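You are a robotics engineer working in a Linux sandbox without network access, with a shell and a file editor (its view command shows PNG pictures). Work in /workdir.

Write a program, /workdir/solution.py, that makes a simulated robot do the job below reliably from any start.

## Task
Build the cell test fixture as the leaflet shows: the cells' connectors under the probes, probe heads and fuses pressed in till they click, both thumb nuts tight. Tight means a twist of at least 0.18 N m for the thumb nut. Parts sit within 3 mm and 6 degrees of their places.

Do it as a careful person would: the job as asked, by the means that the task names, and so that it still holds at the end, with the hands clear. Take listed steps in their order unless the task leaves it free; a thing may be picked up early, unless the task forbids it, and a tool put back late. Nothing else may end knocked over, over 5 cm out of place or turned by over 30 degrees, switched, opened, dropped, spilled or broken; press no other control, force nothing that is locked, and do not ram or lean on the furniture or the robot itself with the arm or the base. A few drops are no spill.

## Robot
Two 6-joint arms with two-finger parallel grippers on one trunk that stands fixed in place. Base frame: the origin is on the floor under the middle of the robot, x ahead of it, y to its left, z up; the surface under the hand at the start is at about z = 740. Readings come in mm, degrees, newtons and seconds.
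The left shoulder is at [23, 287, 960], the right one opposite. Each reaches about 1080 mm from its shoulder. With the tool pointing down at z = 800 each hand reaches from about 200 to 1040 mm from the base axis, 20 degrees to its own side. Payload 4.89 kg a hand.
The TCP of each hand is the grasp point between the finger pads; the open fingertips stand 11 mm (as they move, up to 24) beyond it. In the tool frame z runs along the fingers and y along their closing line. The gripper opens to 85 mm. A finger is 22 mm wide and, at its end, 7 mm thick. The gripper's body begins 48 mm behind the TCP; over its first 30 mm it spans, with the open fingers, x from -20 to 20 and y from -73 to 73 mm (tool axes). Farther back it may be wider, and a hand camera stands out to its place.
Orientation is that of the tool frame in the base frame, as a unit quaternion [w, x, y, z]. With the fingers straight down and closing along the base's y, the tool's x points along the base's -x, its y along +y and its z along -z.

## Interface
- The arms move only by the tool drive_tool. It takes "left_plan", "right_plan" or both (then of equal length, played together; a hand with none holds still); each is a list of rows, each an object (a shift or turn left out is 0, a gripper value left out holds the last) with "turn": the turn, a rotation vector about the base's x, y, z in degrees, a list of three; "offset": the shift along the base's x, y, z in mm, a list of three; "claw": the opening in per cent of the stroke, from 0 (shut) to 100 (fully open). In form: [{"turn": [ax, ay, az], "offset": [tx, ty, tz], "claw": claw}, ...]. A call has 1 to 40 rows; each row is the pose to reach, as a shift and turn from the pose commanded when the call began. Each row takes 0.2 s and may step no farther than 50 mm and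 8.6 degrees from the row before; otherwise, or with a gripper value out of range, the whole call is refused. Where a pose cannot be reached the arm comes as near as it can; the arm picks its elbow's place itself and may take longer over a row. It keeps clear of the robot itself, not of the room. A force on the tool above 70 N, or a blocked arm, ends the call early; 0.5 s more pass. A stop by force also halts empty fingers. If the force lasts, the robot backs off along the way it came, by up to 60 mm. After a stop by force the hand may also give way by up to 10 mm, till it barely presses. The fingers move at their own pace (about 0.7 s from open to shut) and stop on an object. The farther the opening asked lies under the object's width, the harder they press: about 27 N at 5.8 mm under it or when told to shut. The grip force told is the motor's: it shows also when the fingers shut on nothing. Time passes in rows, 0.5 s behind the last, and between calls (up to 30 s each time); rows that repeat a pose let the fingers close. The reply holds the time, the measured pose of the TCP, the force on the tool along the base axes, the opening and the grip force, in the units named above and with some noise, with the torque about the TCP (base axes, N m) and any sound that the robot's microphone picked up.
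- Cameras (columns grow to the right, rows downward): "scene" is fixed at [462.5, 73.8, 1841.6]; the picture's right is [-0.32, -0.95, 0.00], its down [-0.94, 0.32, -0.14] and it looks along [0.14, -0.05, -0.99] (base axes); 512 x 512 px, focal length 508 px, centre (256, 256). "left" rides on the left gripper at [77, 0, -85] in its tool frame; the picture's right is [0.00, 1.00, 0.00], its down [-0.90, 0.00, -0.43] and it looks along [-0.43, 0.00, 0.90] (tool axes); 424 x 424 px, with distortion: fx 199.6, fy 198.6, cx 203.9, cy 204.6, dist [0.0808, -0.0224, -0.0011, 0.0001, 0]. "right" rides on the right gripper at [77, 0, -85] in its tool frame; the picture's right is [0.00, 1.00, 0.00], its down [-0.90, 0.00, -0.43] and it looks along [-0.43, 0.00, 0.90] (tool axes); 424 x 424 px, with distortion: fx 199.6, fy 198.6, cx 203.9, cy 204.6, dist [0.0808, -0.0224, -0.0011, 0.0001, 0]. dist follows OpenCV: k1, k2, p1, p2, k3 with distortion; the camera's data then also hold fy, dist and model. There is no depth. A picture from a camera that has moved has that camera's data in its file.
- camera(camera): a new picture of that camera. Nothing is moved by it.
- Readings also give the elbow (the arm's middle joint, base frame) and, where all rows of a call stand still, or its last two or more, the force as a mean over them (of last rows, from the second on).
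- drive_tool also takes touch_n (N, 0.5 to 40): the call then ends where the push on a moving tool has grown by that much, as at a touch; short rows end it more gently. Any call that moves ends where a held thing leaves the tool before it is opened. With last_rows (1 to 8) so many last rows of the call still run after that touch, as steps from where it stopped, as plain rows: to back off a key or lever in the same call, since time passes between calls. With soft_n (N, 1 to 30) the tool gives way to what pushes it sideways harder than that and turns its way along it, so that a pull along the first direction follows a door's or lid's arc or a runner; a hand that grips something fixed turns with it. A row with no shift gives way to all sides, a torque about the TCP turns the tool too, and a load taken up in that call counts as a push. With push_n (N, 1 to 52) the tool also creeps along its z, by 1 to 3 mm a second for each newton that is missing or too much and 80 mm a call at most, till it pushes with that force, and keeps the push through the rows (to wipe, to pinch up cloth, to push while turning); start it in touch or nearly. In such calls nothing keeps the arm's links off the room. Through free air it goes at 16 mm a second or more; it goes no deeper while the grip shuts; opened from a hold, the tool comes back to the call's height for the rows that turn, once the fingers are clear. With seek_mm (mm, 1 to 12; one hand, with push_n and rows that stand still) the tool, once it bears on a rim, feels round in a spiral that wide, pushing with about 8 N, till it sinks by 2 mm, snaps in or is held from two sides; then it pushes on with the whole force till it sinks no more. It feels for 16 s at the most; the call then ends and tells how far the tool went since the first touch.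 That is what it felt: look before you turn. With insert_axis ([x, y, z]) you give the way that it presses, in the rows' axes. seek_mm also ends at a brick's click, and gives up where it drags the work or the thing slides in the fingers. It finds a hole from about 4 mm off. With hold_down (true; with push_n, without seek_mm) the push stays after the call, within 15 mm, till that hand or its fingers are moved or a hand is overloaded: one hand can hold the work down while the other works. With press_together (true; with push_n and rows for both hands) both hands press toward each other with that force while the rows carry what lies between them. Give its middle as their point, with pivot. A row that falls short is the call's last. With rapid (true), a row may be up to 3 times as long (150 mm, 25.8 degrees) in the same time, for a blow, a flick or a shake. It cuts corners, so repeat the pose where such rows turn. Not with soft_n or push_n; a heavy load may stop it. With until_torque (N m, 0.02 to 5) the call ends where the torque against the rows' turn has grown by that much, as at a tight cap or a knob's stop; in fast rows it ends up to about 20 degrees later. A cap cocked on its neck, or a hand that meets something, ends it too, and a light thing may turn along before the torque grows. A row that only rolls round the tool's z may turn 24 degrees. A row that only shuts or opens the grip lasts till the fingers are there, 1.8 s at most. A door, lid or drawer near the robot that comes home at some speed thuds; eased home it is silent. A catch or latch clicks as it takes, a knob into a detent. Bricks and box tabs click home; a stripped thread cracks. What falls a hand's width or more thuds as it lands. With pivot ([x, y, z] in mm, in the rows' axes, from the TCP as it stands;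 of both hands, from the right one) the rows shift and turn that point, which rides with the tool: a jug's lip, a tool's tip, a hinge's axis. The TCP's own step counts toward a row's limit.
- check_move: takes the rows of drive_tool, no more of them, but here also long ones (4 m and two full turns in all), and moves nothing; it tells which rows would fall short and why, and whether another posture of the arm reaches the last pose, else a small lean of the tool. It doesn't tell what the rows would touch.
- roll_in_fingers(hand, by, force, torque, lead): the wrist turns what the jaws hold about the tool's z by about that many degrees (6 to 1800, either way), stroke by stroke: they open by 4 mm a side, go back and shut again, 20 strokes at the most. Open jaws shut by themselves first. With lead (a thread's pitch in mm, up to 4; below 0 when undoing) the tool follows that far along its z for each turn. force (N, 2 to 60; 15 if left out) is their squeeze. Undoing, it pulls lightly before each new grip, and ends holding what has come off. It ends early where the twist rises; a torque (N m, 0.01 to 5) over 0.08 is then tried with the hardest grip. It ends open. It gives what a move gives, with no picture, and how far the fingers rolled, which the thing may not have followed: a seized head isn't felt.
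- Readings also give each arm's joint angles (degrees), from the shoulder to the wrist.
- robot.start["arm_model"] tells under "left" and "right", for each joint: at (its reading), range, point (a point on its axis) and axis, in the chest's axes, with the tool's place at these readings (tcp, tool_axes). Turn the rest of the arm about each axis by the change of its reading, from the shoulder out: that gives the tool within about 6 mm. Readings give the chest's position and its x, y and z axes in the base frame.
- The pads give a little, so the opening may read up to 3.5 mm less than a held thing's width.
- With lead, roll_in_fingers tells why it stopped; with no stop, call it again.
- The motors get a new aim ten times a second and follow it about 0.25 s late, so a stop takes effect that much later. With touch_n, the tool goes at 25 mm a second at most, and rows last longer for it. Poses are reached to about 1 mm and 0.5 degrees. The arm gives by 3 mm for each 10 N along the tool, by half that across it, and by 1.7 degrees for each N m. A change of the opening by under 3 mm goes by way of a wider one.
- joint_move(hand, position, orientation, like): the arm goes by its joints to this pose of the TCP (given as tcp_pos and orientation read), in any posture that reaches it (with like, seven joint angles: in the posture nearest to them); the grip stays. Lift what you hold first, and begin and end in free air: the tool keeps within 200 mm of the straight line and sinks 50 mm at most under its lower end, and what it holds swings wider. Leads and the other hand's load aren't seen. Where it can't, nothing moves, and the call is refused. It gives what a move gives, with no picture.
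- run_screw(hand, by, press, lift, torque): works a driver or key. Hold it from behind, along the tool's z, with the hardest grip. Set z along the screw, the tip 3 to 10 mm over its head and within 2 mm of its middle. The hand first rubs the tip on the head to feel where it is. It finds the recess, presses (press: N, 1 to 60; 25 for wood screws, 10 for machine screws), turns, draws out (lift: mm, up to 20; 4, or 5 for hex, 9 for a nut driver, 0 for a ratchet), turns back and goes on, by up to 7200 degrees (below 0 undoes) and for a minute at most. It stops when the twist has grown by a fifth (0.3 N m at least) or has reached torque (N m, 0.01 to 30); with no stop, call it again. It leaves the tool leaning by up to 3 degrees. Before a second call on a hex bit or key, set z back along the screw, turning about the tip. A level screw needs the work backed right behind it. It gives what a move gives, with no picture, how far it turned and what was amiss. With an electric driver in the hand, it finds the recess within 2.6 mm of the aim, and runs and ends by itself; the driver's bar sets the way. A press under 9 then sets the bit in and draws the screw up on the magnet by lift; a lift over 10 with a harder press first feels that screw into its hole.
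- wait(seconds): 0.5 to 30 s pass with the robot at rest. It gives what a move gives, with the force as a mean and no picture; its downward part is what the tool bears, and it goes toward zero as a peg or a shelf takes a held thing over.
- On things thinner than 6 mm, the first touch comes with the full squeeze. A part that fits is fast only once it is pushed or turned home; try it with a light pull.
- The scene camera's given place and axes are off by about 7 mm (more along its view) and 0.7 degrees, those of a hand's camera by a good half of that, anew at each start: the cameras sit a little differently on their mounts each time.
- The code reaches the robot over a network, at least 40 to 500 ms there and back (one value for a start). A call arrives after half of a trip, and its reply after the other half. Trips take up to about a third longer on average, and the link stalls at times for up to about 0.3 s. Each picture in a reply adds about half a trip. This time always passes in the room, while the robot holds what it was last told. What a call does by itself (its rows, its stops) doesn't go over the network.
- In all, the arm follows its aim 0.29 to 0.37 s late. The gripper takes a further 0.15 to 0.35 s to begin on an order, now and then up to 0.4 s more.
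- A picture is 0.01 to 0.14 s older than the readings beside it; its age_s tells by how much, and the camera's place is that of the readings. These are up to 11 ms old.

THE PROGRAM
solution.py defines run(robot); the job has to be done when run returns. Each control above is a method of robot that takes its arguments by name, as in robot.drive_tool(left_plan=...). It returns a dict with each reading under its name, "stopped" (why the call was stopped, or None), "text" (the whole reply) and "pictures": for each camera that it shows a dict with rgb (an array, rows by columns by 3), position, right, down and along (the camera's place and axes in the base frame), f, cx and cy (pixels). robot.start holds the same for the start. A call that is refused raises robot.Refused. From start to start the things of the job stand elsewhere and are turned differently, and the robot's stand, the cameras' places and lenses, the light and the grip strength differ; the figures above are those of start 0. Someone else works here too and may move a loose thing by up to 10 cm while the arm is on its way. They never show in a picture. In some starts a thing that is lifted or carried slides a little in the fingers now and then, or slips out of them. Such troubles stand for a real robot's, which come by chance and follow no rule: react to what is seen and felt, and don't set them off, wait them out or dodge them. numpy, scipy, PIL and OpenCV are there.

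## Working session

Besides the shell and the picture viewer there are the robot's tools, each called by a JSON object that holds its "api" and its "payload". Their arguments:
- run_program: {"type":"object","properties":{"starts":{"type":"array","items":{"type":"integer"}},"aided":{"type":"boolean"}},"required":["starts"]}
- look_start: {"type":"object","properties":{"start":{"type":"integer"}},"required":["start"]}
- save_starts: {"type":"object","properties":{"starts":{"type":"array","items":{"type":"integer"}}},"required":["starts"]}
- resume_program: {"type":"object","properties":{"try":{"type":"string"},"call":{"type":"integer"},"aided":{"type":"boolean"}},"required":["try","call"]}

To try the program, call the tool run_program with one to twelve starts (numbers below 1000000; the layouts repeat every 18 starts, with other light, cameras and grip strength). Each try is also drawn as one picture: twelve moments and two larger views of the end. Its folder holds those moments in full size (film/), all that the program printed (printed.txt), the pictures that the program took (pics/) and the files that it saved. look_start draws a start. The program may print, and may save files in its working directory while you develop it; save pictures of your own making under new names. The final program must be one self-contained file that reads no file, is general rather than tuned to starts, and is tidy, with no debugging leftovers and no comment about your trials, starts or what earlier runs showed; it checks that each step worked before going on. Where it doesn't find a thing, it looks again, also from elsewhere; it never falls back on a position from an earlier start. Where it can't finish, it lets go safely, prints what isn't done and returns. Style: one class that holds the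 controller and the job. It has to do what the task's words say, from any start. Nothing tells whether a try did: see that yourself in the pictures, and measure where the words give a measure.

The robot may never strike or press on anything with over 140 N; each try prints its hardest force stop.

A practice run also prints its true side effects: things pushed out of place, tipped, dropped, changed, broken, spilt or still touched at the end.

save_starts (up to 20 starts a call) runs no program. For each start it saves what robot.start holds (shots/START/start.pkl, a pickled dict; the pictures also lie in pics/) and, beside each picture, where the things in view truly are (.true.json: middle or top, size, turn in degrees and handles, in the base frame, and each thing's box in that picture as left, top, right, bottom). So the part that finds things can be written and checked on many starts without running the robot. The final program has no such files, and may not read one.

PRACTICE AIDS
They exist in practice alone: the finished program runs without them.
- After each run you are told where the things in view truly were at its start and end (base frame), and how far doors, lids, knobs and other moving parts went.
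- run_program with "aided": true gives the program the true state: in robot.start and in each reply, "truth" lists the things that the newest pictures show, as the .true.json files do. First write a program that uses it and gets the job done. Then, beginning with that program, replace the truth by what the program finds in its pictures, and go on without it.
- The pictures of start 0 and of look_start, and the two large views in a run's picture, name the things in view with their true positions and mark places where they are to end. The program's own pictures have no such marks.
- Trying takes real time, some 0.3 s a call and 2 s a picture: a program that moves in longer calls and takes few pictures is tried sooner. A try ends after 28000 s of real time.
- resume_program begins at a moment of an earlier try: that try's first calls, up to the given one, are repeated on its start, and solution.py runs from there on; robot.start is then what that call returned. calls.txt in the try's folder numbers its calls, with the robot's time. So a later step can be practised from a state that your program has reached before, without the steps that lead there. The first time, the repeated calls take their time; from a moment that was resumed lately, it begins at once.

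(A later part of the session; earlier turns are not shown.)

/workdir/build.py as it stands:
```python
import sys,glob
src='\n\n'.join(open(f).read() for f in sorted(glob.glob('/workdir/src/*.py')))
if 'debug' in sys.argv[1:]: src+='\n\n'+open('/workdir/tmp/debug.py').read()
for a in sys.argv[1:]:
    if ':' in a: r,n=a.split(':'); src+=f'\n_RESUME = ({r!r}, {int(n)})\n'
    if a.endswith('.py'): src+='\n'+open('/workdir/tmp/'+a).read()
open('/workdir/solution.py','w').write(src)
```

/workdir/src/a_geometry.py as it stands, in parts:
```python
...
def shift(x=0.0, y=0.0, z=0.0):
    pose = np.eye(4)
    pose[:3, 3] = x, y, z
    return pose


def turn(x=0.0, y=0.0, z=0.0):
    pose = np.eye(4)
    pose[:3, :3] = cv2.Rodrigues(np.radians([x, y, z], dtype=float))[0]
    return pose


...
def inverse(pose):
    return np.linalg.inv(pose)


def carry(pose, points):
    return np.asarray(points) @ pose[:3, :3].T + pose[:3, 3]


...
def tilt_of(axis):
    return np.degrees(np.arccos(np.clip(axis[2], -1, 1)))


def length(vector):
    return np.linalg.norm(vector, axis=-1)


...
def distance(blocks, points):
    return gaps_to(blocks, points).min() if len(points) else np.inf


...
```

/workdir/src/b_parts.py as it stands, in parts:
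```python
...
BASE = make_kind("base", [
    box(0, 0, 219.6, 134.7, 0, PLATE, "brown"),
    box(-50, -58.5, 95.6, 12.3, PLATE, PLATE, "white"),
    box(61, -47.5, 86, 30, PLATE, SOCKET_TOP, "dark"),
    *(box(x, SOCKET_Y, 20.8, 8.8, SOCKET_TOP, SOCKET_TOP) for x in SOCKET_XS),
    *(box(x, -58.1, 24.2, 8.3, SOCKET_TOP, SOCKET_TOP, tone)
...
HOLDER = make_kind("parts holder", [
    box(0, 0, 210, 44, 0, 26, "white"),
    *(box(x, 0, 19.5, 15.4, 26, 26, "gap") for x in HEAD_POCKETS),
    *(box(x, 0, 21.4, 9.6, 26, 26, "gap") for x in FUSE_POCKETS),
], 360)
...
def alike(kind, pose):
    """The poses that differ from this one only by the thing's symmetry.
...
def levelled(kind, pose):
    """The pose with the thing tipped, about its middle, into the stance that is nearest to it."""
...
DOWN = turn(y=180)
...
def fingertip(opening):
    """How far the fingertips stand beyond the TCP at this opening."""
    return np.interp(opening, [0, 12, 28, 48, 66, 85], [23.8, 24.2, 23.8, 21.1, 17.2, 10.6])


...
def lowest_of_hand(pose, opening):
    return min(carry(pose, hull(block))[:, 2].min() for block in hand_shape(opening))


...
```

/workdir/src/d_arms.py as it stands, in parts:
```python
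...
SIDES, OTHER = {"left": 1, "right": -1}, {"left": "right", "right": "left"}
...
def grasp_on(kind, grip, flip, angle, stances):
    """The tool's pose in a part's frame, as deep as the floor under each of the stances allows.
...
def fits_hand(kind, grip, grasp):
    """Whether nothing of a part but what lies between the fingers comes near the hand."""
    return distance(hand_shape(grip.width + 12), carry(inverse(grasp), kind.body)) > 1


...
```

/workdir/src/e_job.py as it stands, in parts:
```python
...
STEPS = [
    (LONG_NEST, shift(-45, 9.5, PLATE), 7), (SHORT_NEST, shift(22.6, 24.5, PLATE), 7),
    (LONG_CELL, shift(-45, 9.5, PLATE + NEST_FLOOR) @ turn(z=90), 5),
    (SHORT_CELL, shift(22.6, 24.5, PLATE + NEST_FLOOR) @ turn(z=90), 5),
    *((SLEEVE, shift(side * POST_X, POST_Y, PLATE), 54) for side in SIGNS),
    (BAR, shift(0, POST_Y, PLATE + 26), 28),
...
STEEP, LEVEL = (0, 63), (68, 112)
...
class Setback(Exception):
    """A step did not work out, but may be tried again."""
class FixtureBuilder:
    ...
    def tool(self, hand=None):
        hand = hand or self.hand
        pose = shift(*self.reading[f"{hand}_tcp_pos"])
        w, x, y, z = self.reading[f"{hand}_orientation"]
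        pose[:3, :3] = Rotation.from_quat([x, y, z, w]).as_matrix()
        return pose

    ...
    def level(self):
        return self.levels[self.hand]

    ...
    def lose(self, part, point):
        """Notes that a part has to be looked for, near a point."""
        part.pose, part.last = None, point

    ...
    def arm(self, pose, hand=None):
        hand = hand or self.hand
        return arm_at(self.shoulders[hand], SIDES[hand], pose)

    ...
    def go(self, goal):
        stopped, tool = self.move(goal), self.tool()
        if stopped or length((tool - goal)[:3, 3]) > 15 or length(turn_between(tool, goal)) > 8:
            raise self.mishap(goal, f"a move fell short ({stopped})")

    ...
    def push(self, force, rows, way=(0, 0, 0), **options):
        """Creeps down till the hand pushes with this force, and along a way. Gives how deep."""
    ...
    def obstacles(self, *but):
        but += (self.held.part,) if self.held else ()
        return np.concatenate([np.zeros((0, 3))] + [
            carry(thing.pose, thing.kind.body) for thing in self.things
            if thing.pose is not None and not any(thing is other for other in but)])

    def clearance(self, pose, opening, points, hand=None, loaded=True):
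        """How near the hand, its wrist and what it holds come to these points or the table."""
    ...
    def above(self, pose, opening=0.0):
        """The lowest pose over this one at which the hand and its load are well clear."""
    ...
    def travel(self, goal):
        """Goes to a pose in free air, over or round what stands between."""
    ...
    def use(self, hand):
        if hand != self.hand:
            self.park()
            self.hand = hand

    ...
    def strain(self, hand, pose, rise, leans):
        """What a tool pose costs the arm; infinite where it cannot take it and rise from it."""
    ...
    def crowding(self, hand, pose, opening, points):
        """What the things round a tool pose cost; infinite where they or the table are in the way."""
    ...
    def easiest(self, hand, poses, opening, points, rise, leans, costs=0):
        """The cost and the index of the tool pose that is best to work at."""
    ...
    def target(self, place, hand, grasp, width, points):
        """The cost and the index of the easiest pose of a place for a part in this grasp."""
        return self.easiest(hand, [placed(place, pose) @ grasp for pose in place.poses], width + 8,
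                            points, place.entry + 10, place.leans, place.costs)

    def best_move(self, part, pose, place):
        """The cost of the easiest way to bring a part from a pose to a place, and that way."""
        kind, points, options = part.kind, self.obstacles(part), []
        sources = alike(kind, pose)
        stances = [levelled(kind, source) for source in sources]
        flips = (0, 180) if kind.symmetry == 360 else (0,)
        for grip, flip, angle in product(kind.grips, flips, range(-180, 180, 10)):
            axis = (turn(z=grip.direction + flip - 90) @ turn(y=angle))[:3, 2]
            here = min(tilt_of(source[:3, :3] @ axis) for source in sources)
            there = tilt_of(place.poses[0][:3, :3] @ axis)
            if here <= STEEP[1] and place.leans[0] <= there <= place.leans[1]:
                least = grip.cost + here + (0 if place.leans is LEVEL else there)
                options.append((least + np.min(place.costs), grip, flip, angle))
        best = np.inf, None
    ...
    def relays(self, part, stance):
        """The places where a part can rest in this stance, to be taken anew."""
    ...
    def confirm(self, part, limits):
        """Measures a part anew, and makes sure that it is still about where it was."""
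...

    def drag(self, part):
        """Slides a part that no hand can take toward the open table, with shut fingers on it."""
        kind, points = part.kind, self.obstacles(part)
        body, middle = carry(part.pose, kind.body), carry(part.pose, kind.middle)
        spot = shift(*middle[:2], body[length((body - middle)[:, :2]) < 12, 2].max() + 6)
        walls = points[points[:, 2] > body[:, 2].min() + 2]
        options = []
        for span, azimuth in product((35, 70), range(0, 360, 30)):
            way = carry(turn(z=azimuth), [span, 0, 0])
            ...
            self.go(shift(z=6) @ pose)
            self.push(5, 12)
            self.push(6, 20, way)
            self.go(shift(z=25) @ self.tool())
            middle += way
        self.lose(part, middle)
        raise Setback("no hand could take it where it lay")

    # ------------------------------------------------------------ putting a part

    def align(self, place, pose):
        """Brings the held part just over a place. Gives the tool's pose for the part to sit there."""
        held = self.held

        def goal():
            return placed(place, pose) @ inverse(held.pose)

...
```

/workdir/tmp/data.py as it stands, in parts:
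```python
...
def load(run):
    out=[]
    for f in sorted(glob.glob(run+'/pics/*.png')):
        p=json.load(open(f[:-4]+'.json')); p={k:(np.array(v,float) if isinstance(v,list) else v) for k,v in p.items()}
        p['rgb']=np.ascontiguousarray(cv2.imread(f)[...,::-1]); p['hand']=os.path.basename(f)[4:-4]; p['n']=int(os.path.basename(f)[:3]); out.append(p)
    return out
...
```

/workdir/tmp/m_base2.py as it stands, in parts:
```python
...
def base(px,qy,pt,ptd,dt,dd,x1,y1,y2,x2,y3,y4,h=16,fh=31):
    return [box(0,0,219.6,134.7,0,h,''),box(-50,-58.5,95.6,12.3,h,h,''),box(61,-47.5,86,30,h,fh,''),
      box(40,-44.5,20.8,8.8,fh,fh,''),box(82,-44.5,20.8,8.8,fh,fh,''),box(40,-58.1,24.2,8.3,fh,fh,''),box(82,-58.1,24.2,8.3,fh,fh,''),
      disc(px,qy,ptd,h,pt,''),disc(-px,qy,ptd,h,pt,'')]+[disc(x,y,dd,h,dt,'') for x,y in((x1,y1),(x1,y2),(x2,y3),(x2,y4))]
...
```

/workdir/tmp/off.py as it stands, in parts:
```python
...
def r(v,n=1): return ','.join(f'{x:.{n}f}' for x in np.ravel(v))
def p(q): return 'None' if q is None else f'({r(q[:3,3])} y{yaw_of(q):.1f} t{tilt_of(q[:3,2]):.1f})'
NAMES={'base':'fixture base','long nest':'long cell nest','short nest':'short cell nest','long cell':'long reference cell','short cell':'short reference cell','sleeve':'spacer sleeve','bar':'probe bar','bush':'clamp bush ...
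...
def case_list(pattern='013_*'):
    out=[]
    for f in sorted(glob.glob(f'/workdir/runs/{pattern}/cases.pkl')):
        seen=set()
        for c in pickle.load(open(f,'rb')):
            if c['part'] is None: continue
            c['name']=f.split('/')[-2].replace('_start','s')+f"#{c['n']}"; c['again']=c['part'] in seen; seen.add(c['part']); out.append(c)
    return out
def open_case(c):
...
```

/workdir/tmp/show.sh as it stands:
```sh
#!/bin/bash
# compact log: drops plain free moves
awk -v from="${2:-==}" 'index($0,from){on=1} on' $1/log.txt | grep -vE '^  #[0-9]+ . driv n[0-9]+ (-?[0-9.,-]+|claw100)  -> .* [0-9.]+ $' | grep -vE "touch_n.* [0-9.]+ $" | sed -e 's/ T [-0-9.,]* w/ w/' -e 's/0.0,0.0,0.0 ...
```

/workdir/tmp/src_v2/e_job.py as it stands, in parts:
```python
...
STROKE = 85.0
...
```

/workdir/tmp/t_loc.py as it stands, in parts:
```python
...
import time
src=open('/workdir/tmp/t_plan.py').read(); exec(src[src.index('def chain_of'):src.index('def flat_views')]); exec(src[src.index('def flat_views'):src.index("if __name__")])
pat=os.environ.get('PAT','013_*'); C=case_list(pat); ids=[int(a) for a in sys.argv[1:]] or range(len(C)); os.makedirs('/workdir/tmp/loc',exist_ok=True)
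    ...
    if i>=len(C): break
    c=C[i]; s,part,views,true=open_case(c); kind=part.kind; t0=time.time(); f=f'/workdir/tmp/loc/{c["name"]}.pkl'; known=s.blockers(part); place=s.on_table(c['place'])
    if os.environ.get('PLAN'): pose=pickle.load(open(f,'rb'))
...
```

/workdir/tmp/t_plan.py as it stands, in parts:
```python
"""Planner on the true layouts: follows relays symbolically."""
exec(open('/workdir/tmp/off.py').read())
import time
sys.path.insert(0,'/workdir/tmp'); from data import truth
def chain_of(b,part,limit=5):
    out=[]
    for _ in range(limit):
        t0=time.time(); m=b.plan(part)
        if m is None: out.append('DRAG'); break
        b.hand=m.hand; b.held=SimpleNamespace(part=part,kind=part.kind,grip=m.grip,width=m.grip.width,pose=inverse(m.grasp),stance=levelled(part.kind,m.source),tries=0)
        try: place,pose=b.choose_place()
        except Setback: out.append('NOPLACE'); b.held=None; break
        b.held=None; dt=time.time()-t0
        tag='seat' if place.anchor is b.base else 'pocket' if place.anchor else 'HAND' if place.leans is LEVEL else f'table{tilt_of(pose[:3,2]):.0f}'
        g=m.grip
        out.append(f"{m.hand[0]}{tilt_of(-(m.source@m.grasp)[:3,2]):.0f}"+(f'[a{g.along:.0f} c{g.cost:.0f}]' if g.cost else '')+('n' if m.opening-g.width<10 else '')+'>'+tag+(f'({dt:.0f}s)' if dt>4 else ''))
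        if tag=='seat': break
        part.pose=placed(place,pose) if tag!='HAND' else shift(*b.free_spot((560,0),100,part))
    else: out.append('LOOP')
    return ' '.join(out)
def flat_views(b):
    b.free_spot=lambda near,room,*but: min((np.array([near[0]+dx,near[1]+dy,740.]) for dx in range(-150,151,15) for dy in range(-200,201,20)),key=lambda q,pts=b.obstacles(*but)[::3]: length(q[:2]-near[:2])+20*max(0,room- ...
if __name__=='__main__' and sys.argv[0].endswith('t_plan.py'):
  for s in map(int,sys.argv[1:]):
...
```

View /workdir/tmp/a.png

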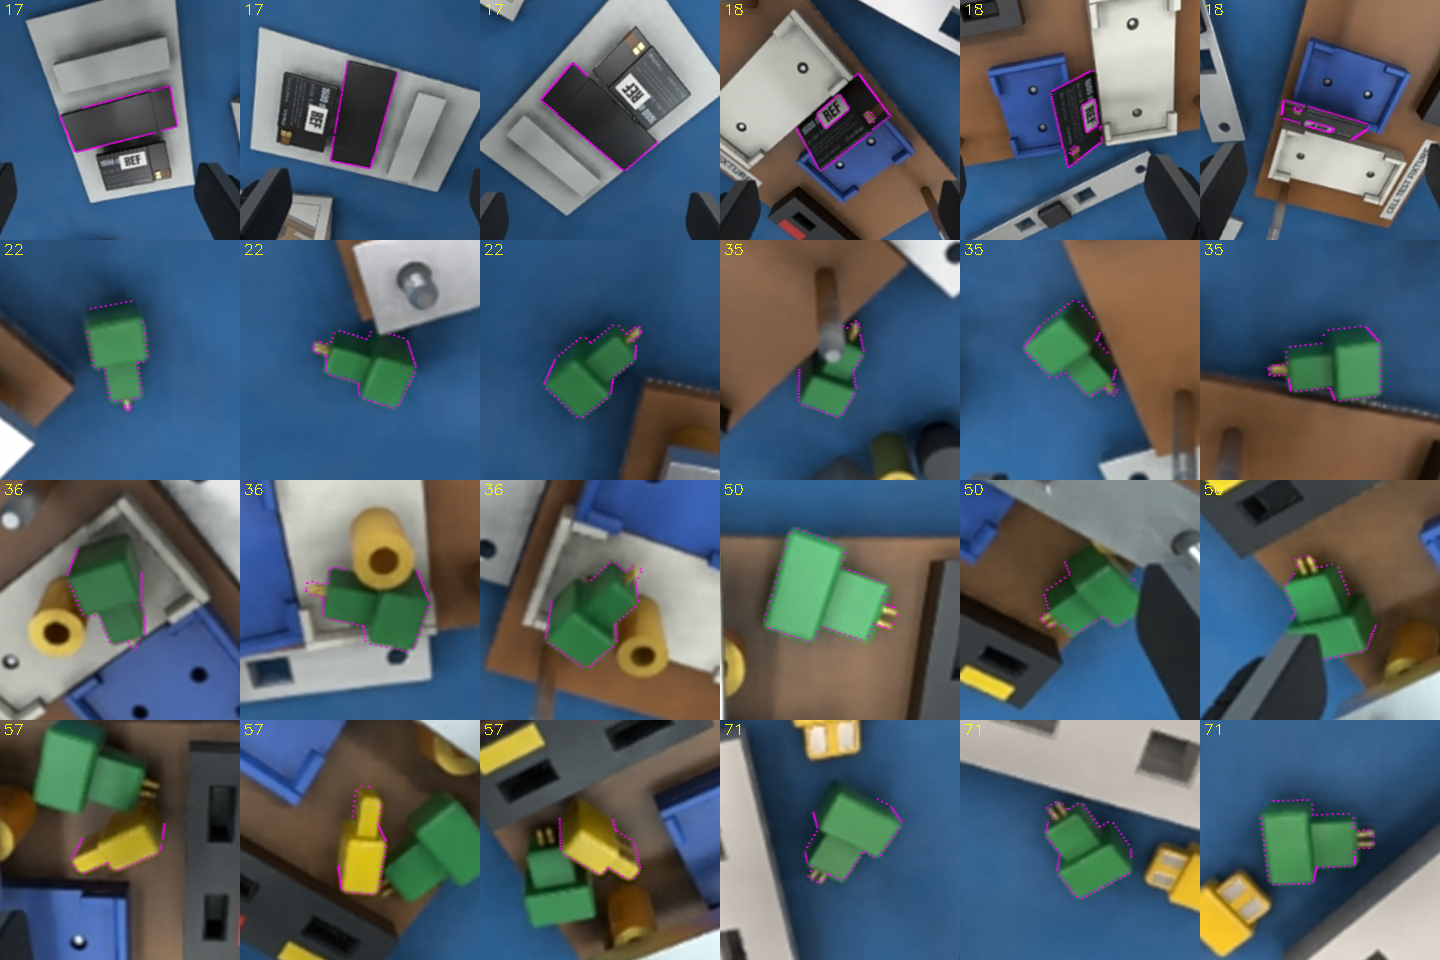

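```bash
cd /workdir && cat > tmp/t_why.py <<'EOF'
exec(open('/workdir/tmp/off.py').read())
src=open('/workdir/tmp/t_plan.py').read(); exec(src[src.index('def chain_of'):src.index("if __name__")])
C=case_list(os.environ.get('PAT','013_*'))
for i in map(int,sys.argv[1:]):
    c=C[i]; s,part,views,true=open_case(c); kind=part.kind; part.pose=pickle.load(open(f'/workdir/tmp/loc/{c["name"]}.pkl','rb')); flat_views(s); pts=s.obstacles(part)
    print(i,p(part.pose),'base',p(s.base.pose)); rows=[]
    for src_ in alike(kind,part.pose):
      for grip,flip,ang,hand in product(kind.grips,(0,180)[:1+(kind.symmetry==360)],range(-180,180,10),SIDES):
        g=grasp_on(kind,grip,flip,ang,[levelled(kind,src_)]); T=src_@g; st=s.strain(hand,T,50,STEEP)
        if st<np.inf:
            op=grip.width+7
            gaps={t.kind.name:round(min(s.clearance(w,op,carry(t.pose,t.kind.body),hand) for w in (shift(z=3)@T,shift(z=25)@T,T@shift(z=-25))),1) for t in s.things if t is not part and t.pose is not None}; k=min(gaps,key=gaps.get)
            rows.append((round(st),hand[0],ang,grip.along,k,gaps[k],'low %.1f'%(lowest_of_hand(T,op)-s.level()),fits_hand(kind,grip,g)))
    for r_ in sorted(rows,key=lambda r:-min(r[5],5)+r[0]/100)[:4]: print('  ',*r_)
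EOF
python3 tmp/t_why.py 22 71 50 35 17 18
```

```text
22 (875.0,7.5,752.8 y171.0 t90.0) base (801.3,139.1,740.3 y-90.3 t0.0)
   68 l 150 0 bar -0.6 low 5.7 True
   17 r -100 0 base -2.5 low 5.6 True
   18 l -100 0 base -2.5 low 5.6 True
   20 l 100 0 base -2.5 low 5.6 True
71 (735.5,-93.5,750.0 y139.5 t90.0) base (627.5,246.1,740.4 y-167.9 t0.0)
   20 r -110 0 yellow fuse -2.4 low 2.5 True
   22 l -110 0 yellow fuse -2.4 low 2.5 True
   23 l 110 0 yellow fuse -2.4 low 2.5 True
   26 r 110 0 yellow fuse -2.4 low 2.5 True
50 (591.0,122.5,767.2 y-104.6 t90.0) base (572.0,33.3,739.6 y91.9 t0.0)
   40 l 130 0 bar 4.0 low 20.1 True
   41 r 130 0 bar 4.0 low 20.1 True
   45 r -130 0 bar 4.0 low 20.1 True
   0 l 90 0 bar 3.5 low 22.0 True
35 (735.6,24.5,753.3 y13.1 t90.0) base (702.0,141.0,740.1 y-90.3 t0.0)
   0 l 90 0 base -3.4 low 7.5 True
   0 r 90 0 base -3.4 low 7.5 True
   5 l -90 0 base -3.4 low 7.5 True
   10 l 80 0 base -3.4 low 6.0 True
17 (930.8,381.2,747.6 y-6.0 t179.3) base (801.5,139.8,739.9 y-90.1 t0.0)
   40 l 140 27.449999999999996 short cell -2.3 low 4.3 True
   30 l 150 27.449999999999996 short cell -2.5 low 4.4 True
   4 l -180 27.449999999999996 short cell -2.8 low 4.6 True
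   10 l 170 27.449999999999996 short cell -2.8 low 4.5 True
18 (835.9,144.2,772.0 y0.2 t41.5) base (801.5,139.8,739.9 y-90.1 t0.0)
   48 l 20 12.200000000000001 long nest -3.1 low 12.3 True
   49 l -30 12.200000000000001 long nest -3.1 low 12.4 True
   45 l -20 0 long nest -3.2 low 12.5 True
   49 l -30 0 long nest -3.2 low 12.4 True
```

```bash
cd /workdir && python3 - <<'EOF'
p='src/e_job.py'; s=open(p).read()
s=s.replace("flips = (0, 180) if kind.symmetry == 360 else (0,)","flips = (0, 180) if kind.symmetry == 360 or place.poses[0][2, 2] < 0.9 else (0,)")
a=s.index("    def drag(self, part):"); b=s.index("    # ------------------------------------------------------------ putting a part")
s=s[:a]+'''    def best_drag(self, part):
        """The cost of the best way to slide a part clear, and its hand, tool pose and shift."""
        kind, points = part.kind, self.obstacles(part)
        body, middle = carry(part.pose, kind.body), carry(part.pose, kind.middle)
        spot = shift(*middle[:2], body[length((body - middle)[:, :2]) < 12, 2].max() + 6)
        walls = points[points[:, 2] > body[:, 2].min() + 2]
        options = [(np.inf, None, None, None)]
        for span, azimuth in product((35, 70), range(0, 360, 30)):
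            way = carry(turn(z=azimuth), [span, 0, 0])
            gaps = [distance(kind.blocks, carry(inverse(shift(*share * way) @ part.pose), walls))
                    for share in np.linspace(0, 1, 8)]
            if min(gaps) < min(gaps[0], 3) - 1.5:
                continue
            for hand in SIDES:
                heading = self.arm(spot @ DOWN, hand).heading
                poses = [spot @ turn(z=heading) @ turn(y=-lean) @ turn(z=spin) @ DOWN
                         @ shift(z=-fingertip(0)) for lean in (0, 15, 30) for spin in (0, 90, -90)]
                ends = [self.easiest(hand, [shift(*way) @ pose], 0, points, 50, STEEP)[0]
                        for pose in poses]
                cost, index = self.easiest(hand, poses, 0, points, 50, STEEP, ends)
                spare = self.arm(shift(*way) @ spot @ DOWN, hand).spare
                cost += span / 10 - 2 * min(gaps[-1], 25) - min(spare, 30) / 2
                options.append((cost, hand, poses[index], way))
        return min(options, key=lambda option: option[0])

    def drag(self, part):
        """Slides a part that no hand can take toward the open table, with shut fingers on it."""
        cost, hand, pose, way = self.best_drag(part)
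        if cost < np.inf:
            self.use(hand)
            self.travel(self.above(pose, STROKE / 2))
            self.confirm(part, (5, 10))
            self.grip(0)
            self.go(shift(z=6) @ pose)
            self.push(5, 12)
            self.push(6, 20, way)
            self.go(shift(z=25) @ self.tool())
            part.pose = shift(*way) @ part.pose
        self.lose(part, part.pose[:3, 3])
        raise Setback("no hand could take it where it lay")

'''+s[b:]
open(p,'w').write(s)
p='tmp/t_plan.py'; s=open(p).read()
s=s.replace("if m is None: out.append('DRAG'); break","""if m is None:
            cost,hand,T,way=b.best_drag(part)
            if cost==np.inf: out.append('STUCK'); break
            out.append(f'DRAG{hand[0]}{tilt_of(-T[:3,2]):.0f}({r(way[:2],0)})'); part.pose=shift(*way)@part.pose; continue""")
open(p,'w').write(s)
EOF
(PLAN=1 python3 tmp/t_loc.py 0 17 18 22 26 > tmp/p1 2>&1 & PLAN=1 python3 tmp/t_loc.py 35 36 50 57 71 > tmp/p2 2>&1; wait); sort -n tmp/p1 tmp/p2; python3 build.py debug
```

```text
0 long nest t0 low0 DRAGl30(-35,0) l20[a38 c13]>seat 
17 long cell t179 low4 DRAGl0(-30,17) l1[a-27 c9]>HAND l0>seat 
18 short cell t42 low19 DRAGl0(70,0) l42>seat 
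22 probe head t90 low0 DRAGr15(-35,-61) r0>table90(14s) r50>pocket l0>seat 
26 thumb nut t180 low2 l30>table90(13s) l30>table0 l0>seat 
35 probe head t90 low1 DRAGr0(18,-30) l30n>pocket l0>seat 
36 probe head t90 low27 STUCK 
50 probe head t90 low18 DRAGl0(0,70) r40[a0 c5]>pocket r0>seat 
57 yellow fuse t90 low18 STUCK 
71 probe head t90 low0 DRAGr0(18,-30) l30[a0 c5]>pocket l0>seat 
```

```bash
cd /workdir && cat > tmp/t1.py <<'EOF'
exec(open('/workdir/tmp/off.py').read())
src=open('/workdir/tmp/t_plan.py').read(); exec(src[src.index('def chain_of'):src.index("if __name__")])
c=case_list()[50]; s,part,views,true=open_case(c); kind=part.kind; part.pose=pickle.load(open(f'/workdir/tmp/loc/{c["name"]}.pkl','rb')); flat_views(s); pts=s.obstacles(part)
st=levelled(kind,part.pose); pl=next(s.relays(part,st)); print(p(st),p(pl.poses[0]),s.best_move(part,part.pose,pl)[0])
for src_ in alike(kind,part.pose):
  for grip in kind.grips:
    for flip in (0,180):
      for ang in (90,-90):
        g=grasp_on(kind,grip,flip,ang,[levelled(kind,src_),pl.poses[0]]); T=src_@g
        if tilt_of(-T[:3,2])<20: print(grip.direction,flip,ang,r([s.strain('left',T,50,STEEP),s.crowding('left',T,grip.width+7,pts),s.target(pl,'left',g,grip.width,pts)[0]]),fits_hand(kind,grip,g),r(T[:3,3]),r(T[:3,0]))
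EOF
python3 tmp/t1.py
```

```text
(591.0,122.5,767.2 y-104.6 t90.0) (462.5,-25.9,749.5 y-104.6 t90.0) inf
0 0 -90 inf,inf,1.6 True 562.3,129.9,785.1 1.0,-0.3,0.0
0 180 90 0.0,inf,1.9 True 562.3,129.9,785.1 -1.0,0.3,-0.0
0 0 90 0.0,inf,inf True 562.3,129.9,785.1 -1.0,0.3,-0.0
0 180 -90 inf,inf,inf True 562.3,129.9,785.1 1.0,-0.3,0.0
```

{"api": "run_program", "payload": {"starts": [0,1,5,8,14], "aided": true}}

```text
start 0: the program ran to its end; ended at 1137 s after 483 calls; force stops 0; side effects: none; picture: runs/015_start0/film.png
truly, at the start (base frame, mm): fixture base middle [605.0, 306.0, 776.0], turned -16.0 degrees; long cell nest middle [676.0, 465.0, 747.0], turned 88.0 degrees; long reference cell middle [827.0, 406.0, 756.0], turned -11.0 degrees; short cell nest middle [558.0, 132.0, 747.0], turned 98.0 degrees; short reference cell middle [811.0, 321.0, 756.0], turned -11.0 degrees; probe bar middle [764.0, 113.0, 749.0], turned 30.0 degrees; spacer sleeve middle [541.0, -158.0, 753.0], turned 35.0 degrees; clamp bush middle [841.0, -232.0, 745.0], turned -94.0 degrees; spacer sleeve middle [540.0, 13.0, 753.0], turned -10.0 degrees; clamp bush middle [791.0, -321.0, 745.0], turned -72.0 degrees; thumb nut middle [562.0, -232.0, 750.0], turned -87.0 degrees; probe head middle [520.0, -30.0, 759.0], turned 38.0 degrees; thumb nut middle [834.0, -180.0, 750.0], turned 47.0 degrees; probe head middle [739.0, -8.0, 759.0], turned 48.0 degrees; red fuse plug middle [698.0, -175.0, 755.0], turned 177.0 degrees; yellow fuse plug middle [681.0, -314.0, 755.0], turned 150.0 degrees
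truly, at the end (base frame, mm): fixture base middle [604.0, 305.0, 776.0], turned -15.0 degrees; long cell nest middle [564.0, 326.0, 765.0], turned 165.0 degrees; long reference cell middle [563.0, 325.0, 769.0], turned 75.0 degrees; short cell nest middle [633.0, 323.0, 765.0], turned 165.0 degrees; short reference cell middle [633.0, 323.0, 769.0], turned 75.0 degrees; probe bar middle [615.0, 346.0, 793.0], turned -15.0 degrees; spacer sleeve middle [702.0, 323.0, 771.0], turned 81.0 degrees; clamp bush middle [529.0, 370.0, 799.0], turned 13.0 degrees; spacer sleeve middle [529.0, 371.0, 771.0], turned 82.0 degrees; clamp bush middle [702.0, 323.0, 799.0], turned -23.0 degrees; thumb nut middle [702.0, 323.0, 814.0], turned -30.0 degrees; probe head middle [648.0, 337.0, 791.0], turned -16.0 degrees; thumb nut middle [529.0, 370.0, 814.0], turned 128.0 degrees; probe head middle [582.0, 355.0, 791.0], turned -16.0 degrees; red fuse plug middle [632.0, 252.0, 777.0], turned 165.0 degrees; yellow fuse plug middle [672.0, 241.0, 776.0], turned 165.0 degrees
The fixture is built.

start 1: the program ran to its end; ended at 1357 s after 570 calls; force stops 0; side effects: none; picture: runs/015_start1/film.png
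truly, at the start (base frame, mm): fixture base middle [651.0, 126.0, 776.0], turned 80.0 degrees; long cell nest middle [1048.0, 385.0, 747.0], turned 22.0 degrees; long reference cell middle [884.0, 433.0, 756.0], turned 4.0 degrees; short cell nest middle [625.0, 347.0, 747.0], turned -76.0 degrees; short reference cell middle [890.0, 347.0, 756.0], turned 4.0 degrees; probe bar middle [884.0, 100.0, 749.0], turned -86.0 degrees; spacer sleeve middle [895.0, -66.0, 753.0], turned -75.0 degrees; clamp bush middle [620.0, -244.0, 745.0], turned -21.0 degrees; spacer sleeve middle [736.0, -43.0, 753.0], turned 119.0 degrees; clamp bush middle [841.0, -204.0, 745.0], turned 124.0 degrees; thumb nut middle [967.0, -299.0, 750.0], turned 77.0 degrees; probe head middle [845.0, -100.0, 759.0], turned -71.0 degrees; thumb nut middle [659.0, -338.0, 750.0], turned 22.0 degrees; probe head middle [789.0, 49.0, 759.0], turned -121.0 degrees; red fuse plug middle [971.0, -171.0, 755.0], turned 55.0 degrees; yellow fuse plug middle [677.0, -228.0, 755.0], turned 61.0 degrees
truly, at the end (base frame, mm): fixture base middle [650.0, 125.0, 776.0], turned 80.0 degrees; long cell nest middle [633.0, 82.0, 765.0], turned 80.0 degrees; long reference cell middle [632.0, 82.0, 769.0], turned 170.0 degrees; short cell nest middle [630.0, 151.0, 765.0], turned -100.0 degrees; short reference cell middle [627.0, 153.0, 772.0], turned 169.0 degrees; probe bar middle [609.0, 132.0, 793.0], turned -100.0 degrees; spacer sleeve middle [624.0, 221.0, 771.0], turned -61.0 degrees; thumb nut middle [624.0, 221.0, 814.0], turned 135.0 degrees; probe head middle [615.0, 165.0, 794.0], turned 80.0 degrees; thumb nut middle [593.0, 43.0, 814.0], turned 50.0 degrees; probe head middle [603.0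, 98.0, 791.0], turned -100.0 degrees; red fuse plug middle [701.0, 156.0, 776.0], turned 79.0 degrees; yellow fuse plug middle [709.0, 198.0, 776.0], turned 80.0 degrees
The fixture is built.

start 5: the program ran to its end; ended at 1354 s after 521 calls; force stops 0; side effects: none; picture: runs/015_start5/film.png
truly, at the start (base frame, mm): fixture base middle [782.0, 204.0, 776.0], turned 78.0 degrees; long cell nest middle [815.0, 564.0, 747.0], turned 86.0 degrees; long reference cell middle [946.0, 459.0, 756.0], turned -1.0 degrees; short cell nest middle [782.0, 391.0, 747.0], turned 22.0 degrees; short reference cell middle [944.0, 373.0, 756.0], turned -1.0 degrees; probe bar middle [954.0, 168.0, 749.0], turned -106.0 degrees; spacer sleeve middle [957.0, -110.0, 753.0], turned 1.0 degrees; clamp bush middle [678.0, 18.0, 745.0], turned -39.0 degrees; spacer sleeve middle [611.0, 176.0, 753.0], turned -92.0 degrees; clamp bush middle [860.0, -169.0, 745.0], turned 150.0 degrees; thumb nut middle [667.0, -172.0, 750.0], turned -135.0 degrees; probe head middle [638.0, 79.0, 759.0], turned 103.0 degrees; thumb nut middle [809.0, -44.0, 750.0], turned 70.0 degrees; probe head middle [888.0, 3.0, 759.0], turned -74.0 degrees; red fuse plug middle [811.0, 18.0, 755.0], turned -31.0 degrees; yellow fuse plug middle [731.0, -242.0, 755.0], turned -116.0 degrees
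truly, at the end (base frame, mm): fixture base middle [782.0, 204.0, 776.0], turned 78.0 degrees; long cell nest middle [763.0, 162.0, 765.0], turned 78.0 degrees; long reference cell middle [763.0, 162.0, 769.0], turned 168.0 degrees; short cell nest middle [762.0, 231.0, 765.0], turned 78.0 degrees; short reference cell middle [761.0, 231.0, 769.0], turned 168.0 degrees; probe bar middle [740.0, 214.0, 793.0], turned -102.0 degrees; thumb nut middle [722.0, 125.0, 814.0], turned -112.0 degrees; probe head middle [733.0, 180.0, 791.0], turned -101.0 degrees; thumb nut middle [758.0, 301.0, 814.0], turned 68.0 degrees; probe head middle [747.0, 247.0, 791.0], turned -102.0 degrees; red fuse plug middle [833.0, 234.0, 776.0], turned 78.0 degrees; yellow fuse plug middle [842.0, 275.0, 776.0], turned -101.0 degrees
The fixture is built.

start 8: the program ran to its end; ended at 1156 s after 439 calls; force stops 0; side effects: none; picture: runs/015_start8/film.png
truly, at the start (base frame, mm): fixture base middle [689.0, -43.0, 776.0], turned -175.0 degrees; long cell nest middle [628.0, 129.0, 747.0], turned 88.0 degrees; long reference cell middle [822.0, 320.0, 756.0], turned 10.0 degrees; short cell nest middle [654.0, 217.0, 747.0], turned -19.0 degrees; short reference cell middle [836.0, 236.0, 756.0], turned 10.0 degrees; probe bar middle [853.0, 14.0, 749.0], turned 80.0 degrees; spacer sleeve middle [675.0, -514.0, 753.0], turned -19.0 degrees; clamp bush middle [775.0, -170.0, 745.0], turned -32.0 degrees; spacer sleeve middle [561.0, -282.0, 753.0], turned 141.0 degrees; clamp bush middle [988.0, -277.0, 745.0], turned -124.0 degrees; thumb nut middle [480.0, -339.0, 750.0], turned -56.0 degrees; probe head middle [764.0, -376.0, 759.0], turned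 111.0 degrees; thumb nut middle [788.0, -266.0, 750.0], turned 102.0 degrees; probe head middle [583.0, -228.0, 759.0], turned 18.0 degrees; red fuse plug middle [855.0, -348.0, 755.0], turned 118.0 degrees; yellow fuse plug middle [723.0, -198.0, 755.0], turned 93.0 degrees
truly, at the end (base frame, mm): fixture base middle [688.0, -43.0, 776.0], turned -175.0 degrees; long cell nest middle [734.0, -49.0, 765.0], turned 5.0 degrees; long reference cell middle [734.0, -48.0, 769.0], turned -85.0 degrees; short cell nest middle [668.0, -69.0, 765.0], turned -175.0 degrees; short reference cell middle [668.0, -69.0, 769.0], turned -85.0 degrees; probe bar middle [691.0, -86.0, 793.0], turned -175.0 degrees; spacer sleeve middle [781.0, -78.0, 771.0], turned 17.0 degrees; clamp bush middle [602.0, -93.0, 799.0], turned -24.0 degrees; spacer sleeve middle [602.0, -93.0, 771.0], turned -137.0 degrees; clamp bush middle [781.0, -78.0, 799.0], turned -179.0 degrees; thumb nut middle [781.0, -78.0, 814.0], turned -51.0 degrees; probe head middle [657.0, -88.0, 791.0], turned -175.0 degrees; thumb nut middle [602.0, -93.0, 814.0], turned 110.0 degrees; probe head middle [725.0, -83.0, 791.0], turned 5.0 degrees; red fuse plug middle [645.0, -2.0, 776.0], turned -175.0 degrees; yellow fuse plug middle [603.0, -5.0, 776.0], turned 5.0 degrees
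The fixture is built.

start 14: the program ran to its end; ended at 1234 s after 490 calls; force stops 0; side effects: none; picture: runs/015_start14/film.png
truly, at the start (base frame, mm): fixture base middle [803.0, 40.0, 776.0], turned -90.0 degrees; long cell nest middle [678.0, 351.0, 747.0], turned -167.0 degrees; long reference cell middle [912.0, 365.0, 756.0], turned -13.0 degrees; short cell nest middle [778.0, 228.0, 747.0], turned -169.0 degrees; short reference cell middle [892.0, 281.0, 756.0], turned -13.0 degrees; probe bar middle [958.0, 11.0, 749.0], turned -74.0 degrees; spacer sleeve middle [623.0, 47.0, 753.0], turned 34.0 degrees; clamp bush middle [876.0, -126.0, 745.0], turned 143.0 degrees; spacer sleeve middle [631.0, -2.0, 753.0], turned 120.0 degrees; clamp bush middle [801.0, -137.0, 745.0], turned -79.0 degrees; thumb nut middle [904.0, -379.0, 750.0], turned -54.0 degrees; probe head middle [909.0, -314.0, 759.0], turned -29.0 degrees; thumb nut middle [682.0, 11.0, 750.0], turned -52.0 degrees; probe head middle [1045.0, -306.0, 759.0], turned 119.0 degrees; red fuse plug middle [682.0, -346.0, 755.0], turned -167.0 degrees; yellow fuse plug middle [1004.0, -253.0, 755.0], turned 61.0 degrees
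truly, at the end (base frame, mm): fixture base middle [802.0, 40.0, 776.0], turned -90.0 degrees; long cell nest middle [812.0, 85.0, 765.0], turned -90.0 degrees; long reference cell middle [811.0, 84.0, 769.0], turned 0.0 degrees; short cell nest middle [827.0, 18.0, 765.0], turned -90.0 degrees; short reference cell middle [826.0, 17.0, 769.0], turned 0.0 degrees; probe bar middle [845.0, 40.0, 793.0], turned -90.0 degrees; spacer sleeve middle [845.0, -50.0, 771.0], turned -27.0 degrees; clamp bush middle [845.0, -50.0, 799.0], turned -159.0 degrees; spacer sleeve middle [844.0, 130.0, 771.0], turned 52.0 degrees; clamp bush middle [845.0, 130.0, 799.0], turned -107.0 degrees; thumb nut middle [845.0, 130.0, 814.0], turned 10.0 degrees; probe head middle [845.0, 6.0, 791.0], turned 90.0 degrees; thumb nut middle [845.0, -50.0, 814.0], turned -40.0 degrees; probe head middle [845.0, 74.0, 792.0], turned 90.0 degrees; red fuse plug middle [758.0, 0.0, 776.0], turned -90.0 degrees; yellow fuse plug middle [758.0, -43.0, 776.0], turned 90.0 degrees
The fixture is built.
```

```bash
cd /workdir && for s in 0 1 5 8 14; do echo "--- $s"; grep -E "^!!|DRAG|HANDOVER|SLID|LOCATE|END|seek_mm|stopped: [^t]" runs/015_start$s/log.txt | sed -e 's/ T [-0-9.,]* w/ w/' -e 's/0.0,0.0,0.0 //' | cut -c1-150; done
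```

```text
--- 0
!! long cell: it slipped out of the fingers
  LOCATE True (678.6,323.1,766.4 y61.3 t10.7) err 0.8,-0.7,0.0 yaw -0.7 tilt 11
  #241 l driv n8 {'push_n': 9, 'seek_mm': 2} -> 531.2,371.9,795.1 F 0.7,-1.0,0.3 w 16.5 27.0 the left tool went since the first touch: [0.8, 1.5, -0.5
  #355 r driv n8 {'push_n': 9, 'seek_mm': 2} -> 529.1,369.2,822.0 F -1.2,-0.8,1.3 w 21.4 27.1 the right tool went since the first touch: [0.0, -0.7, -
  SLID -2.9,-0.2,3.1 0.0,0.9,-0.0
  SLID -5.8,-0.2,4.2 -0.0,-4.2,-0.0
  #453 l driv n8 {'push_n': 9, 'seek_mm': 2} -> 632.9,251.7,804.7 F 0.7,-0.5,-0.1 w 12.1 26.5 the left tool went since the first touch: [2.2, 0.0, -7.
!! The fixture is built.
END calls 483 cpu 95
--- 1
!! long nest: it slipped out of the fingers
  LOCATE True (505.0,-57.7,740.4 y-68.7 t0.0) err 1.0,1.3,0.4 yaw -0.7 tilt 0
  SLID -3.5,-0.1,-0.7 -0.0,1.6,0.2
  SLID -3.3,0.3,9.0 -0.0,2.5,0.1
!! bar: it slipped out of the fingers
  LOCATE True (890.5,100.6,739.6 y93.3 t0.0) err 1.5,1.6,-0.4 yaw -0.7 tilt 0
  #343 l driv n8 {'push_n': 9, 'seek_mm': 2} -> 609.3,132.6,807.8 F -0.7,0.1,0.6 w 27.9 28.5 the left tool went since the first touch: [-0.3, 0.3, -10
  SLID -8.2,0.5,2.1 0.0,-11.3,0.1
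  #368 r driv n8 {'push_n': 9, 'seek_mm': 2} -> 617.8,172.6,832.1 F -0.6,0.5,0.7 w 20.3 28.7 the right tool went since the first touch: [0.5, 1.6, -6.
  #370 r driv n8 {'push_n': 9, 'seek_mm': 4} -> 619.8,173.9,823.4 F -6.2,7.2,7.6 w 20.3 28.8 the right tool went since the first touch: [1.5, -0.4, -2
!! The fixture is built.
END calls 570 cpu 101
--- 5
!! long cell: it is not quite where it was
  #305 l driv n8 {'push_n': 9, 'seek_mm': 2} -> 740.0,214.0,819.8 F -0.1,-0.3,0.4 w 25.8 21.7 the left tool went since the first touch: [0.1, 1.7, -17
  #376 l driv n8 {'push_n': 9, 'seek_mm': 2} -> 757.5,301.4,818.9 F -0.3,-1.9,9.3 w 20.1 21.1 the left tool went since the first touch: [-0.8, 0.7, -0
!! bush: it is not quite where it was
  SLID -4.2,-0.1,4.3 0.0,-3.9,-0.1
  #514 l driv n8 {'push_n': 9, 'seek_mm': 2} -> 842.1,275.0,805.3 F 0.0,0.8,1.1 w 26.0 22.0 the left tool went since the first touch: [1.9, -0.3, -7.5
!! The fixture is built.
END calls 521 cpu 71
--- 8
!! short nest: it is not quite where it was
!! sleeve: it slipped out of the fingers
  LOCATE True (559.0,-282.2,740.4 y125.3 t0.0) err 0.0,-1.2,0.4 yaw 0.0 tilt 0
  SLID -7.2,0.2,3.3 0.0,-8.9,0.0
  SLID 6.1,-0.1,0.3 0.0,11.0,-0.0
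  SLID -1.5,-0.1,2.8 0.0,1.6,-0.0
  #409 r driv n8 {'push_n': 9, 'seek_mm': 2} -> 645.5,-2.2,805.4 F 0.6,0.0,0.9 w 11.9 43.4 the right tool went since the first touch: [0.1, -0.1, -3.4
!! The fixture is built.
END calls 439 cpu 60
--- 14
!! short cell: it is not quite where it was
  #233 l driv n8 {'push_n': 9, 'seek_mm': 2} -> 844.2,102.0,811.0 F -0.6,-0.4,1.3 w 28.1 25.8 the left tool went since the first touch: [-0.4, -0.5, -
  #310 l driv n8 {'push_n': 9, 'seek_mm': 2} -> 844.4,78.3,823.2 F 0.5,0.9,0.0 w 20.2 26.3 the left tool went since the first touch: [-0.8, 1.1, -11.6
!! The fixture is built.
END calls 490 cpu 58
```

```bash
cd /workdir && bash tmp/show.sh runs/015_start1 "== short cell" 170 | sed -n '1,/== sleeve/p' | tail -32; bash tmp/show.sh runs/015_start1 "== probe head" 170 | sed -n '1,/== bush/p' | grep -E "push_n|LEFT|=="
```

```text
== short cell at #205 t=404.5 cpu 55
  PLAN left (90, 37.8, 1.6, 0, -0.6) open 14 lean 0/0 from (891.6,347.3,754.0 y5.2) 4s
  #208 l driv n2 claw61  -> 891.8,349.3,816.9 F 0.0,-0.4,-0.7 w 52.1 0.1 
    fit short cell v[209] (891.4,348.1,754.7 y3.6) sup 0.97 d 0.2,0.9,-0.7 rot 0.0,0.0,1.6 err 1.4,1.1,0.3 yaw -0.4
    fit short cell v[211] (891.4,347.9,754.7 y3.6) sup 0.95 d -0.0,-0.2,-0.0 rot -0.0,-0.0,0.0 err 1.4,0.9,0.3 yaw -0.4
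  #214 l driv n2 claw0  -> 891.5,347.5,777.1 F 0.1,-0.2,-0.7 w 38.3 28.4 
  PLACE table (517.5,-47.5,740.1 y-86.4) 4s
    HOLD short cell v[216] (890.4,348.5,794.6 y3.4 t0.8) sup 0.88 d -0.3,1.2,-0.1 rot -0.0,-0.6,0.4 err 1.4,1.5,0.2 yaw -0.6 tilt 1
    HOLD short cell v[220] (517.0,-48.9,798.2 y-86.7 t1.4) sup 0.85 d 0.4,-0.3,0.4 rot 0.0,1.6,0.2 err 1.0,-0.9,-0.2 yaw -0.7 tilt 1
    HOLD short cell v[222] (517.0,-48.7,750.3 y-86.5 t1.2) sup 0.82 d -0.3,0.2,0.2 rot 0.0,0.9,-0.2 err 1.0,-1.7,-1.1 yaw -0.5 tilt 1
  #224 l driv n9 {'push_n': 5} -> 517.0,-47.1,763.6 F -0.1,1.2,4.7 w 38.3 29.1 
  LEFT 0.6
  #225 l driv n2 claw54  -> 517.0,-47.3,763.7 F -0.6,-0.4,0.3 w 46.7 0.0 
== short cell at #226 t=443.7 cpu 64
  PLAN right (90, 37.8, 1.6, 0, -0.6) open 14 lean 0/0 from (517.5,-47.5,740.1 y-86.4) 0s
  #232 r driv n2 claw61  -> 517.6,-45.4,806.3 F -0.6,-0.7,-0.2 w 52.1 0.0 
    fit short cell v[233] (517.4,-44.7,740.0 y-86.3) sup 0.93 d -2.8,-0.1,0.1 rot -0.0,0.0,-0.1 err 0.4,2.3,-0.4 yaw -0.3
    fit short cell v[235] (517.4,-44.1,739.5 y-86.0) sup 0.86 d -0.6,-0.0,0.5 rot -0.0,0.0,-0.4 err 0.4,2.9,-0.9 yaw 0.0
  #237 r driv n2 claw0  -> 517.0,-43.4,762.9 F 0.2,-0.4,3.3 w 37.8 28.4 
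  PLACE base (22.6,24.5,27.0 y90.0) 0s
    HOLD short cell v[239] (517.6,-47.8,793.8 y-86.5 t0.8) sup 0.88 d 0.1,-0.7,-0.4 rot -0.0,0.9,0.2 err 0.6,2.3,-0.6 yaw -0.5
    HOLD short cell v[243] (632.7,151.5,793.9 y169.5 t0.2) sup 0.52 d 0.0,-0.8,0.2 rot -0.0,0.1,-0.1 err 1.7,-2.5,-0.5 yaw 0.5 tilt 1
  SLID -3.3,0.3,9.0 -0.0,2.5,0.1
    fit base v[243] (652.3,126.4,740.0 y79.8) sup 0.97 d 0.9,-0.4,0.5 rot -0.0,-0.0,-0.4 err 1.3,0.4,-0.0 yaw -0.2
    HOLD short cell v[245] (632.3,153.7,780.7 y169.7 t0.3) sup 0.68 d -0.6,0.0,0.1 rot 0.0,-0.3,0.0 err 6.3,-1.3,-9.7 yaw -0.3 tilt 3
    fit base v[245] (652.4,126.4,740.3 y79.8) sup 0.96 d -0.2,0.1,-0.3 rot 0.0,-0.0,0.0 err 1.4,0.4,0.3 yaw -0.2
  #248 r driv n12 {'push_n': 5} -> 628.2,154.5,796.2 F -0.8,-0.5,4.3 w 37.8 29.3 
  LEFT -3.0
  #249 r driv n2 claw54  -> 628.1,154.5,796.3 F 0.3,-1.3,-0.6 w 46.2 0.0 
    fit short cell v[251] (630.6,153.5,767.2 y169.0) sup 0.81 d 1.8,0.2,-0.0 rot 0.0,0.0,0.8 err 4.6,0.5,-3.2 yaw 1.0 tilt 5
== sleeve at #251 t=485.1 cpu 66
== probe head at #346 t=661.8 cpu 84
  #366 r driv n24 {'push_n': 5} -> 617.4,170.6,838.8 F -0.3,1.0,4.7 w 20.3 29.1 
  #367 r driv n8 {'push_n': 9} -> 617.4,170.9,838.6 F 0.1,2.4,9.2 w 20.3 28.7 
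  #368 r driv n8 {'push_n': 9, 'seek_mm': 2} -> 617.8,172.6,832.1 F -0.6,0.5,0.7 w 20.3 28.7 the right tool went since the first touch: [0.5, 1.6, -6.4] | stopped in row 
  #369 r driv n8 {'push_n': 9} -> 618.2,174.4,829.3 F -0.2,6.2,4.4 w 20.3 28.7 
  #370 r driv n8 {'push_n': 9, 'seek_mm': 4} -> 619.8,173.9,823.4 F -6.2,7.2,7.6 w 20.3 28.8 the right tool went since the first touch: [1.5, -0.4, -2.4]
  #371 r driv n8 {'push_n': 10} -> 619.8,173.7,823.0 F -5.3,7.4,9.5 w 20.3 28.7 
  #372 r driv n8 {'push_n': 16} -> 619.6,173.6,822.5 F -5.9,4.3,14.9 w 20.3 28.7 
  #373 r driv n8 {'push_n': 24} -> 619.7,172.9,820.5 F -10.4,0.6,23.0 w 20.3 28.7 
  #374 r driv n8 {'push_n': 34} -> 619.6,172.9,820.4 F -11.2,0.3,32.6 w 20.3 29.5 
  LEFT -1.4
== probe head at #376 t=742.0 cpu 86
  #394 r driv n24 {'push_n': 5} -> 603.9,100.0,819.9 F -0.3,-0.8,4.5 w 19.8 28.7 heard: snap
  #395 r driv n8 {'push_n': 10} -> 603.9,100.1,819.9 F -1.2,-0.6,9.9 w 19.8 29.3 
  LEFT -0.4
== bush at #397 t=774.3 cpu 88
```

```bash
cd /workdir && cat > tmp/t_hold.py <<'EOF'
exec(open('/workdir/tmp/off.py').read())
KINDS={k.name:k for k in [BASE,HOLDER]+[k for k,_,_ in STEPS]}
for run in sorted(glob.glob(f'/workdir/runs/{sys.argv[1]}')):
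    F=pickle.load(open(run+'/fits.pkl','rb')); seq=[]; out=[]
    for f in F:
        k=KINDS[f['kind']]
        if f['held']:
            c=[t for t in f['truth'] if t['name']==NAMES.get(k.name,k.name)]
            if not c: continue
            mid=carry(f['out'],[0,0,k.height/2]); t=min(c,key=lambda t:length(t['centre']-mid))
            seq.append((f['views'][0]['n'],k.name,carry(inverse(f['tool']),t['centre']),f['sup'],t['tilt'],carry(inverse(f['tool']),mid),tilt_of(f['out'][:3,2])))
        elif k.grips and seq:
            d=np.array([q[2]-seq[0][2] for q in seq])
            if np.abs(d).max()>1.7 or min(q[3] for q in seq)<.7 or max(abs(q[4]-q[6]) for q in seq)>2.6:
                print(run[-7:],seq[0][1],seq[0][0],' | '.join(f'{r(q[2]-seq[0][2])} e{r(q[5]-q[2],0)} s{q[3]:.2f} t{q[4]}/{q[6]:.0f}' for q in seq))
            seq=[]
EOF
python3 tmp/t_hold.py '015_*'
```

```text
_start0 long cell 141 0.0,0.0,0.0 e-3,-1,1 s0.95 t11/12 | -1.1,-1.2,2.6 e-2,0,-1 s0.85 t3/1 | -0.4,-1.3,2.7 e-4,0,-0 s0.85 t2/1
_start0 bar 256 0.0,0.0,0.0 e-0,-0,0 s0.68 t0/0 | 0.2,-0.1,-0.2 e-1,-0,0 s0.77 t0/1 | -0.0,0.7,0.3 e-0,-1,-0 s0.79 t1/1
_start0 thumb nut 396 0.0,0.0,0.0 e-0,-0,1 s0.70 t0/0 | 0.7,-0.1,-0.0 e-3,-1,4 s0.91 t1/1 | 0.9,-0.6,-0.3 e-3,-0,4 s0.94 t0/0
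_start0 red fuse 445 0.0,0.0,0.0 e0,0,0 s0.65 t1/0 | -0.1,0.1,0.2 e-4,0,4 s0.84 t4/0 | -0.4,0.6,0.4 e-4,-0,4 s0.87 t4/0
_start1 short cell 239 0.0,0.0,0.0 e-2,-1,1 s0.88 t0/1 | -0.1,0.6,0.3 e-2,-2,1 s0.52 t1/0 | -0.2,-0.2,-0.3 e-6,-0,10 s0.68 t3/0
_start1 probe head 360 0.0,0.0,0.0 e-1,0,1 s0.53 t0/1 | -0.2,0.2,0.3 e-5,0,3 s0.63 t11/1 | -0.2,0.2,0.5 e-6,0,2 s0.78 t17/0
start14 probe head 298 0.0,0.0,0.0 e0,1,-0 s0.72 t1/1 | 0.4,0.5,0.1 e0,0,0 s0.91 t8/1 | 0.2,1.2,-0.6 e0,-0,1 s0.79 t9/1
_start5 bush 365 0.0,0.0,0.0 e-1,0,-0 s0.85 t2/0 | 0.2,-0.0,0.7 e-0,-0,-1 s0.95 t3/0 | -0.2,0.4,-0.5 e-0,-0,0 s0.89 t3/0
_start8 short nest 97 0.0,0.0,0.0 e2,0,-1 s0.83 t0/0 | 0.1,-0.7,0.2 e3,-0,-1 s0.57 t0/1 | 0.2,-0.2,0.1 e3,-1,-1 s0.61 t1/1
_start8 probe head 263 0.0,0.0,0.0 e-1,-1,1 s0.79 t0/1 | -0.4,-0.2,0.0 e0,-1,1 s0.74 t0/1 | 0.1,0.0,0.2 e-6,-0,5 s0.63 t9/0
_start8 red fuse 398 0.0,0.0,0.0 e-2,-0,1 s0.78 t1/1 | -0.8,-0.1,4.1 e1,-0,-3 s0.82 t0/1 | 0.1,-0.2,4.3 e0,0,-4 s0.80 t0/0
```

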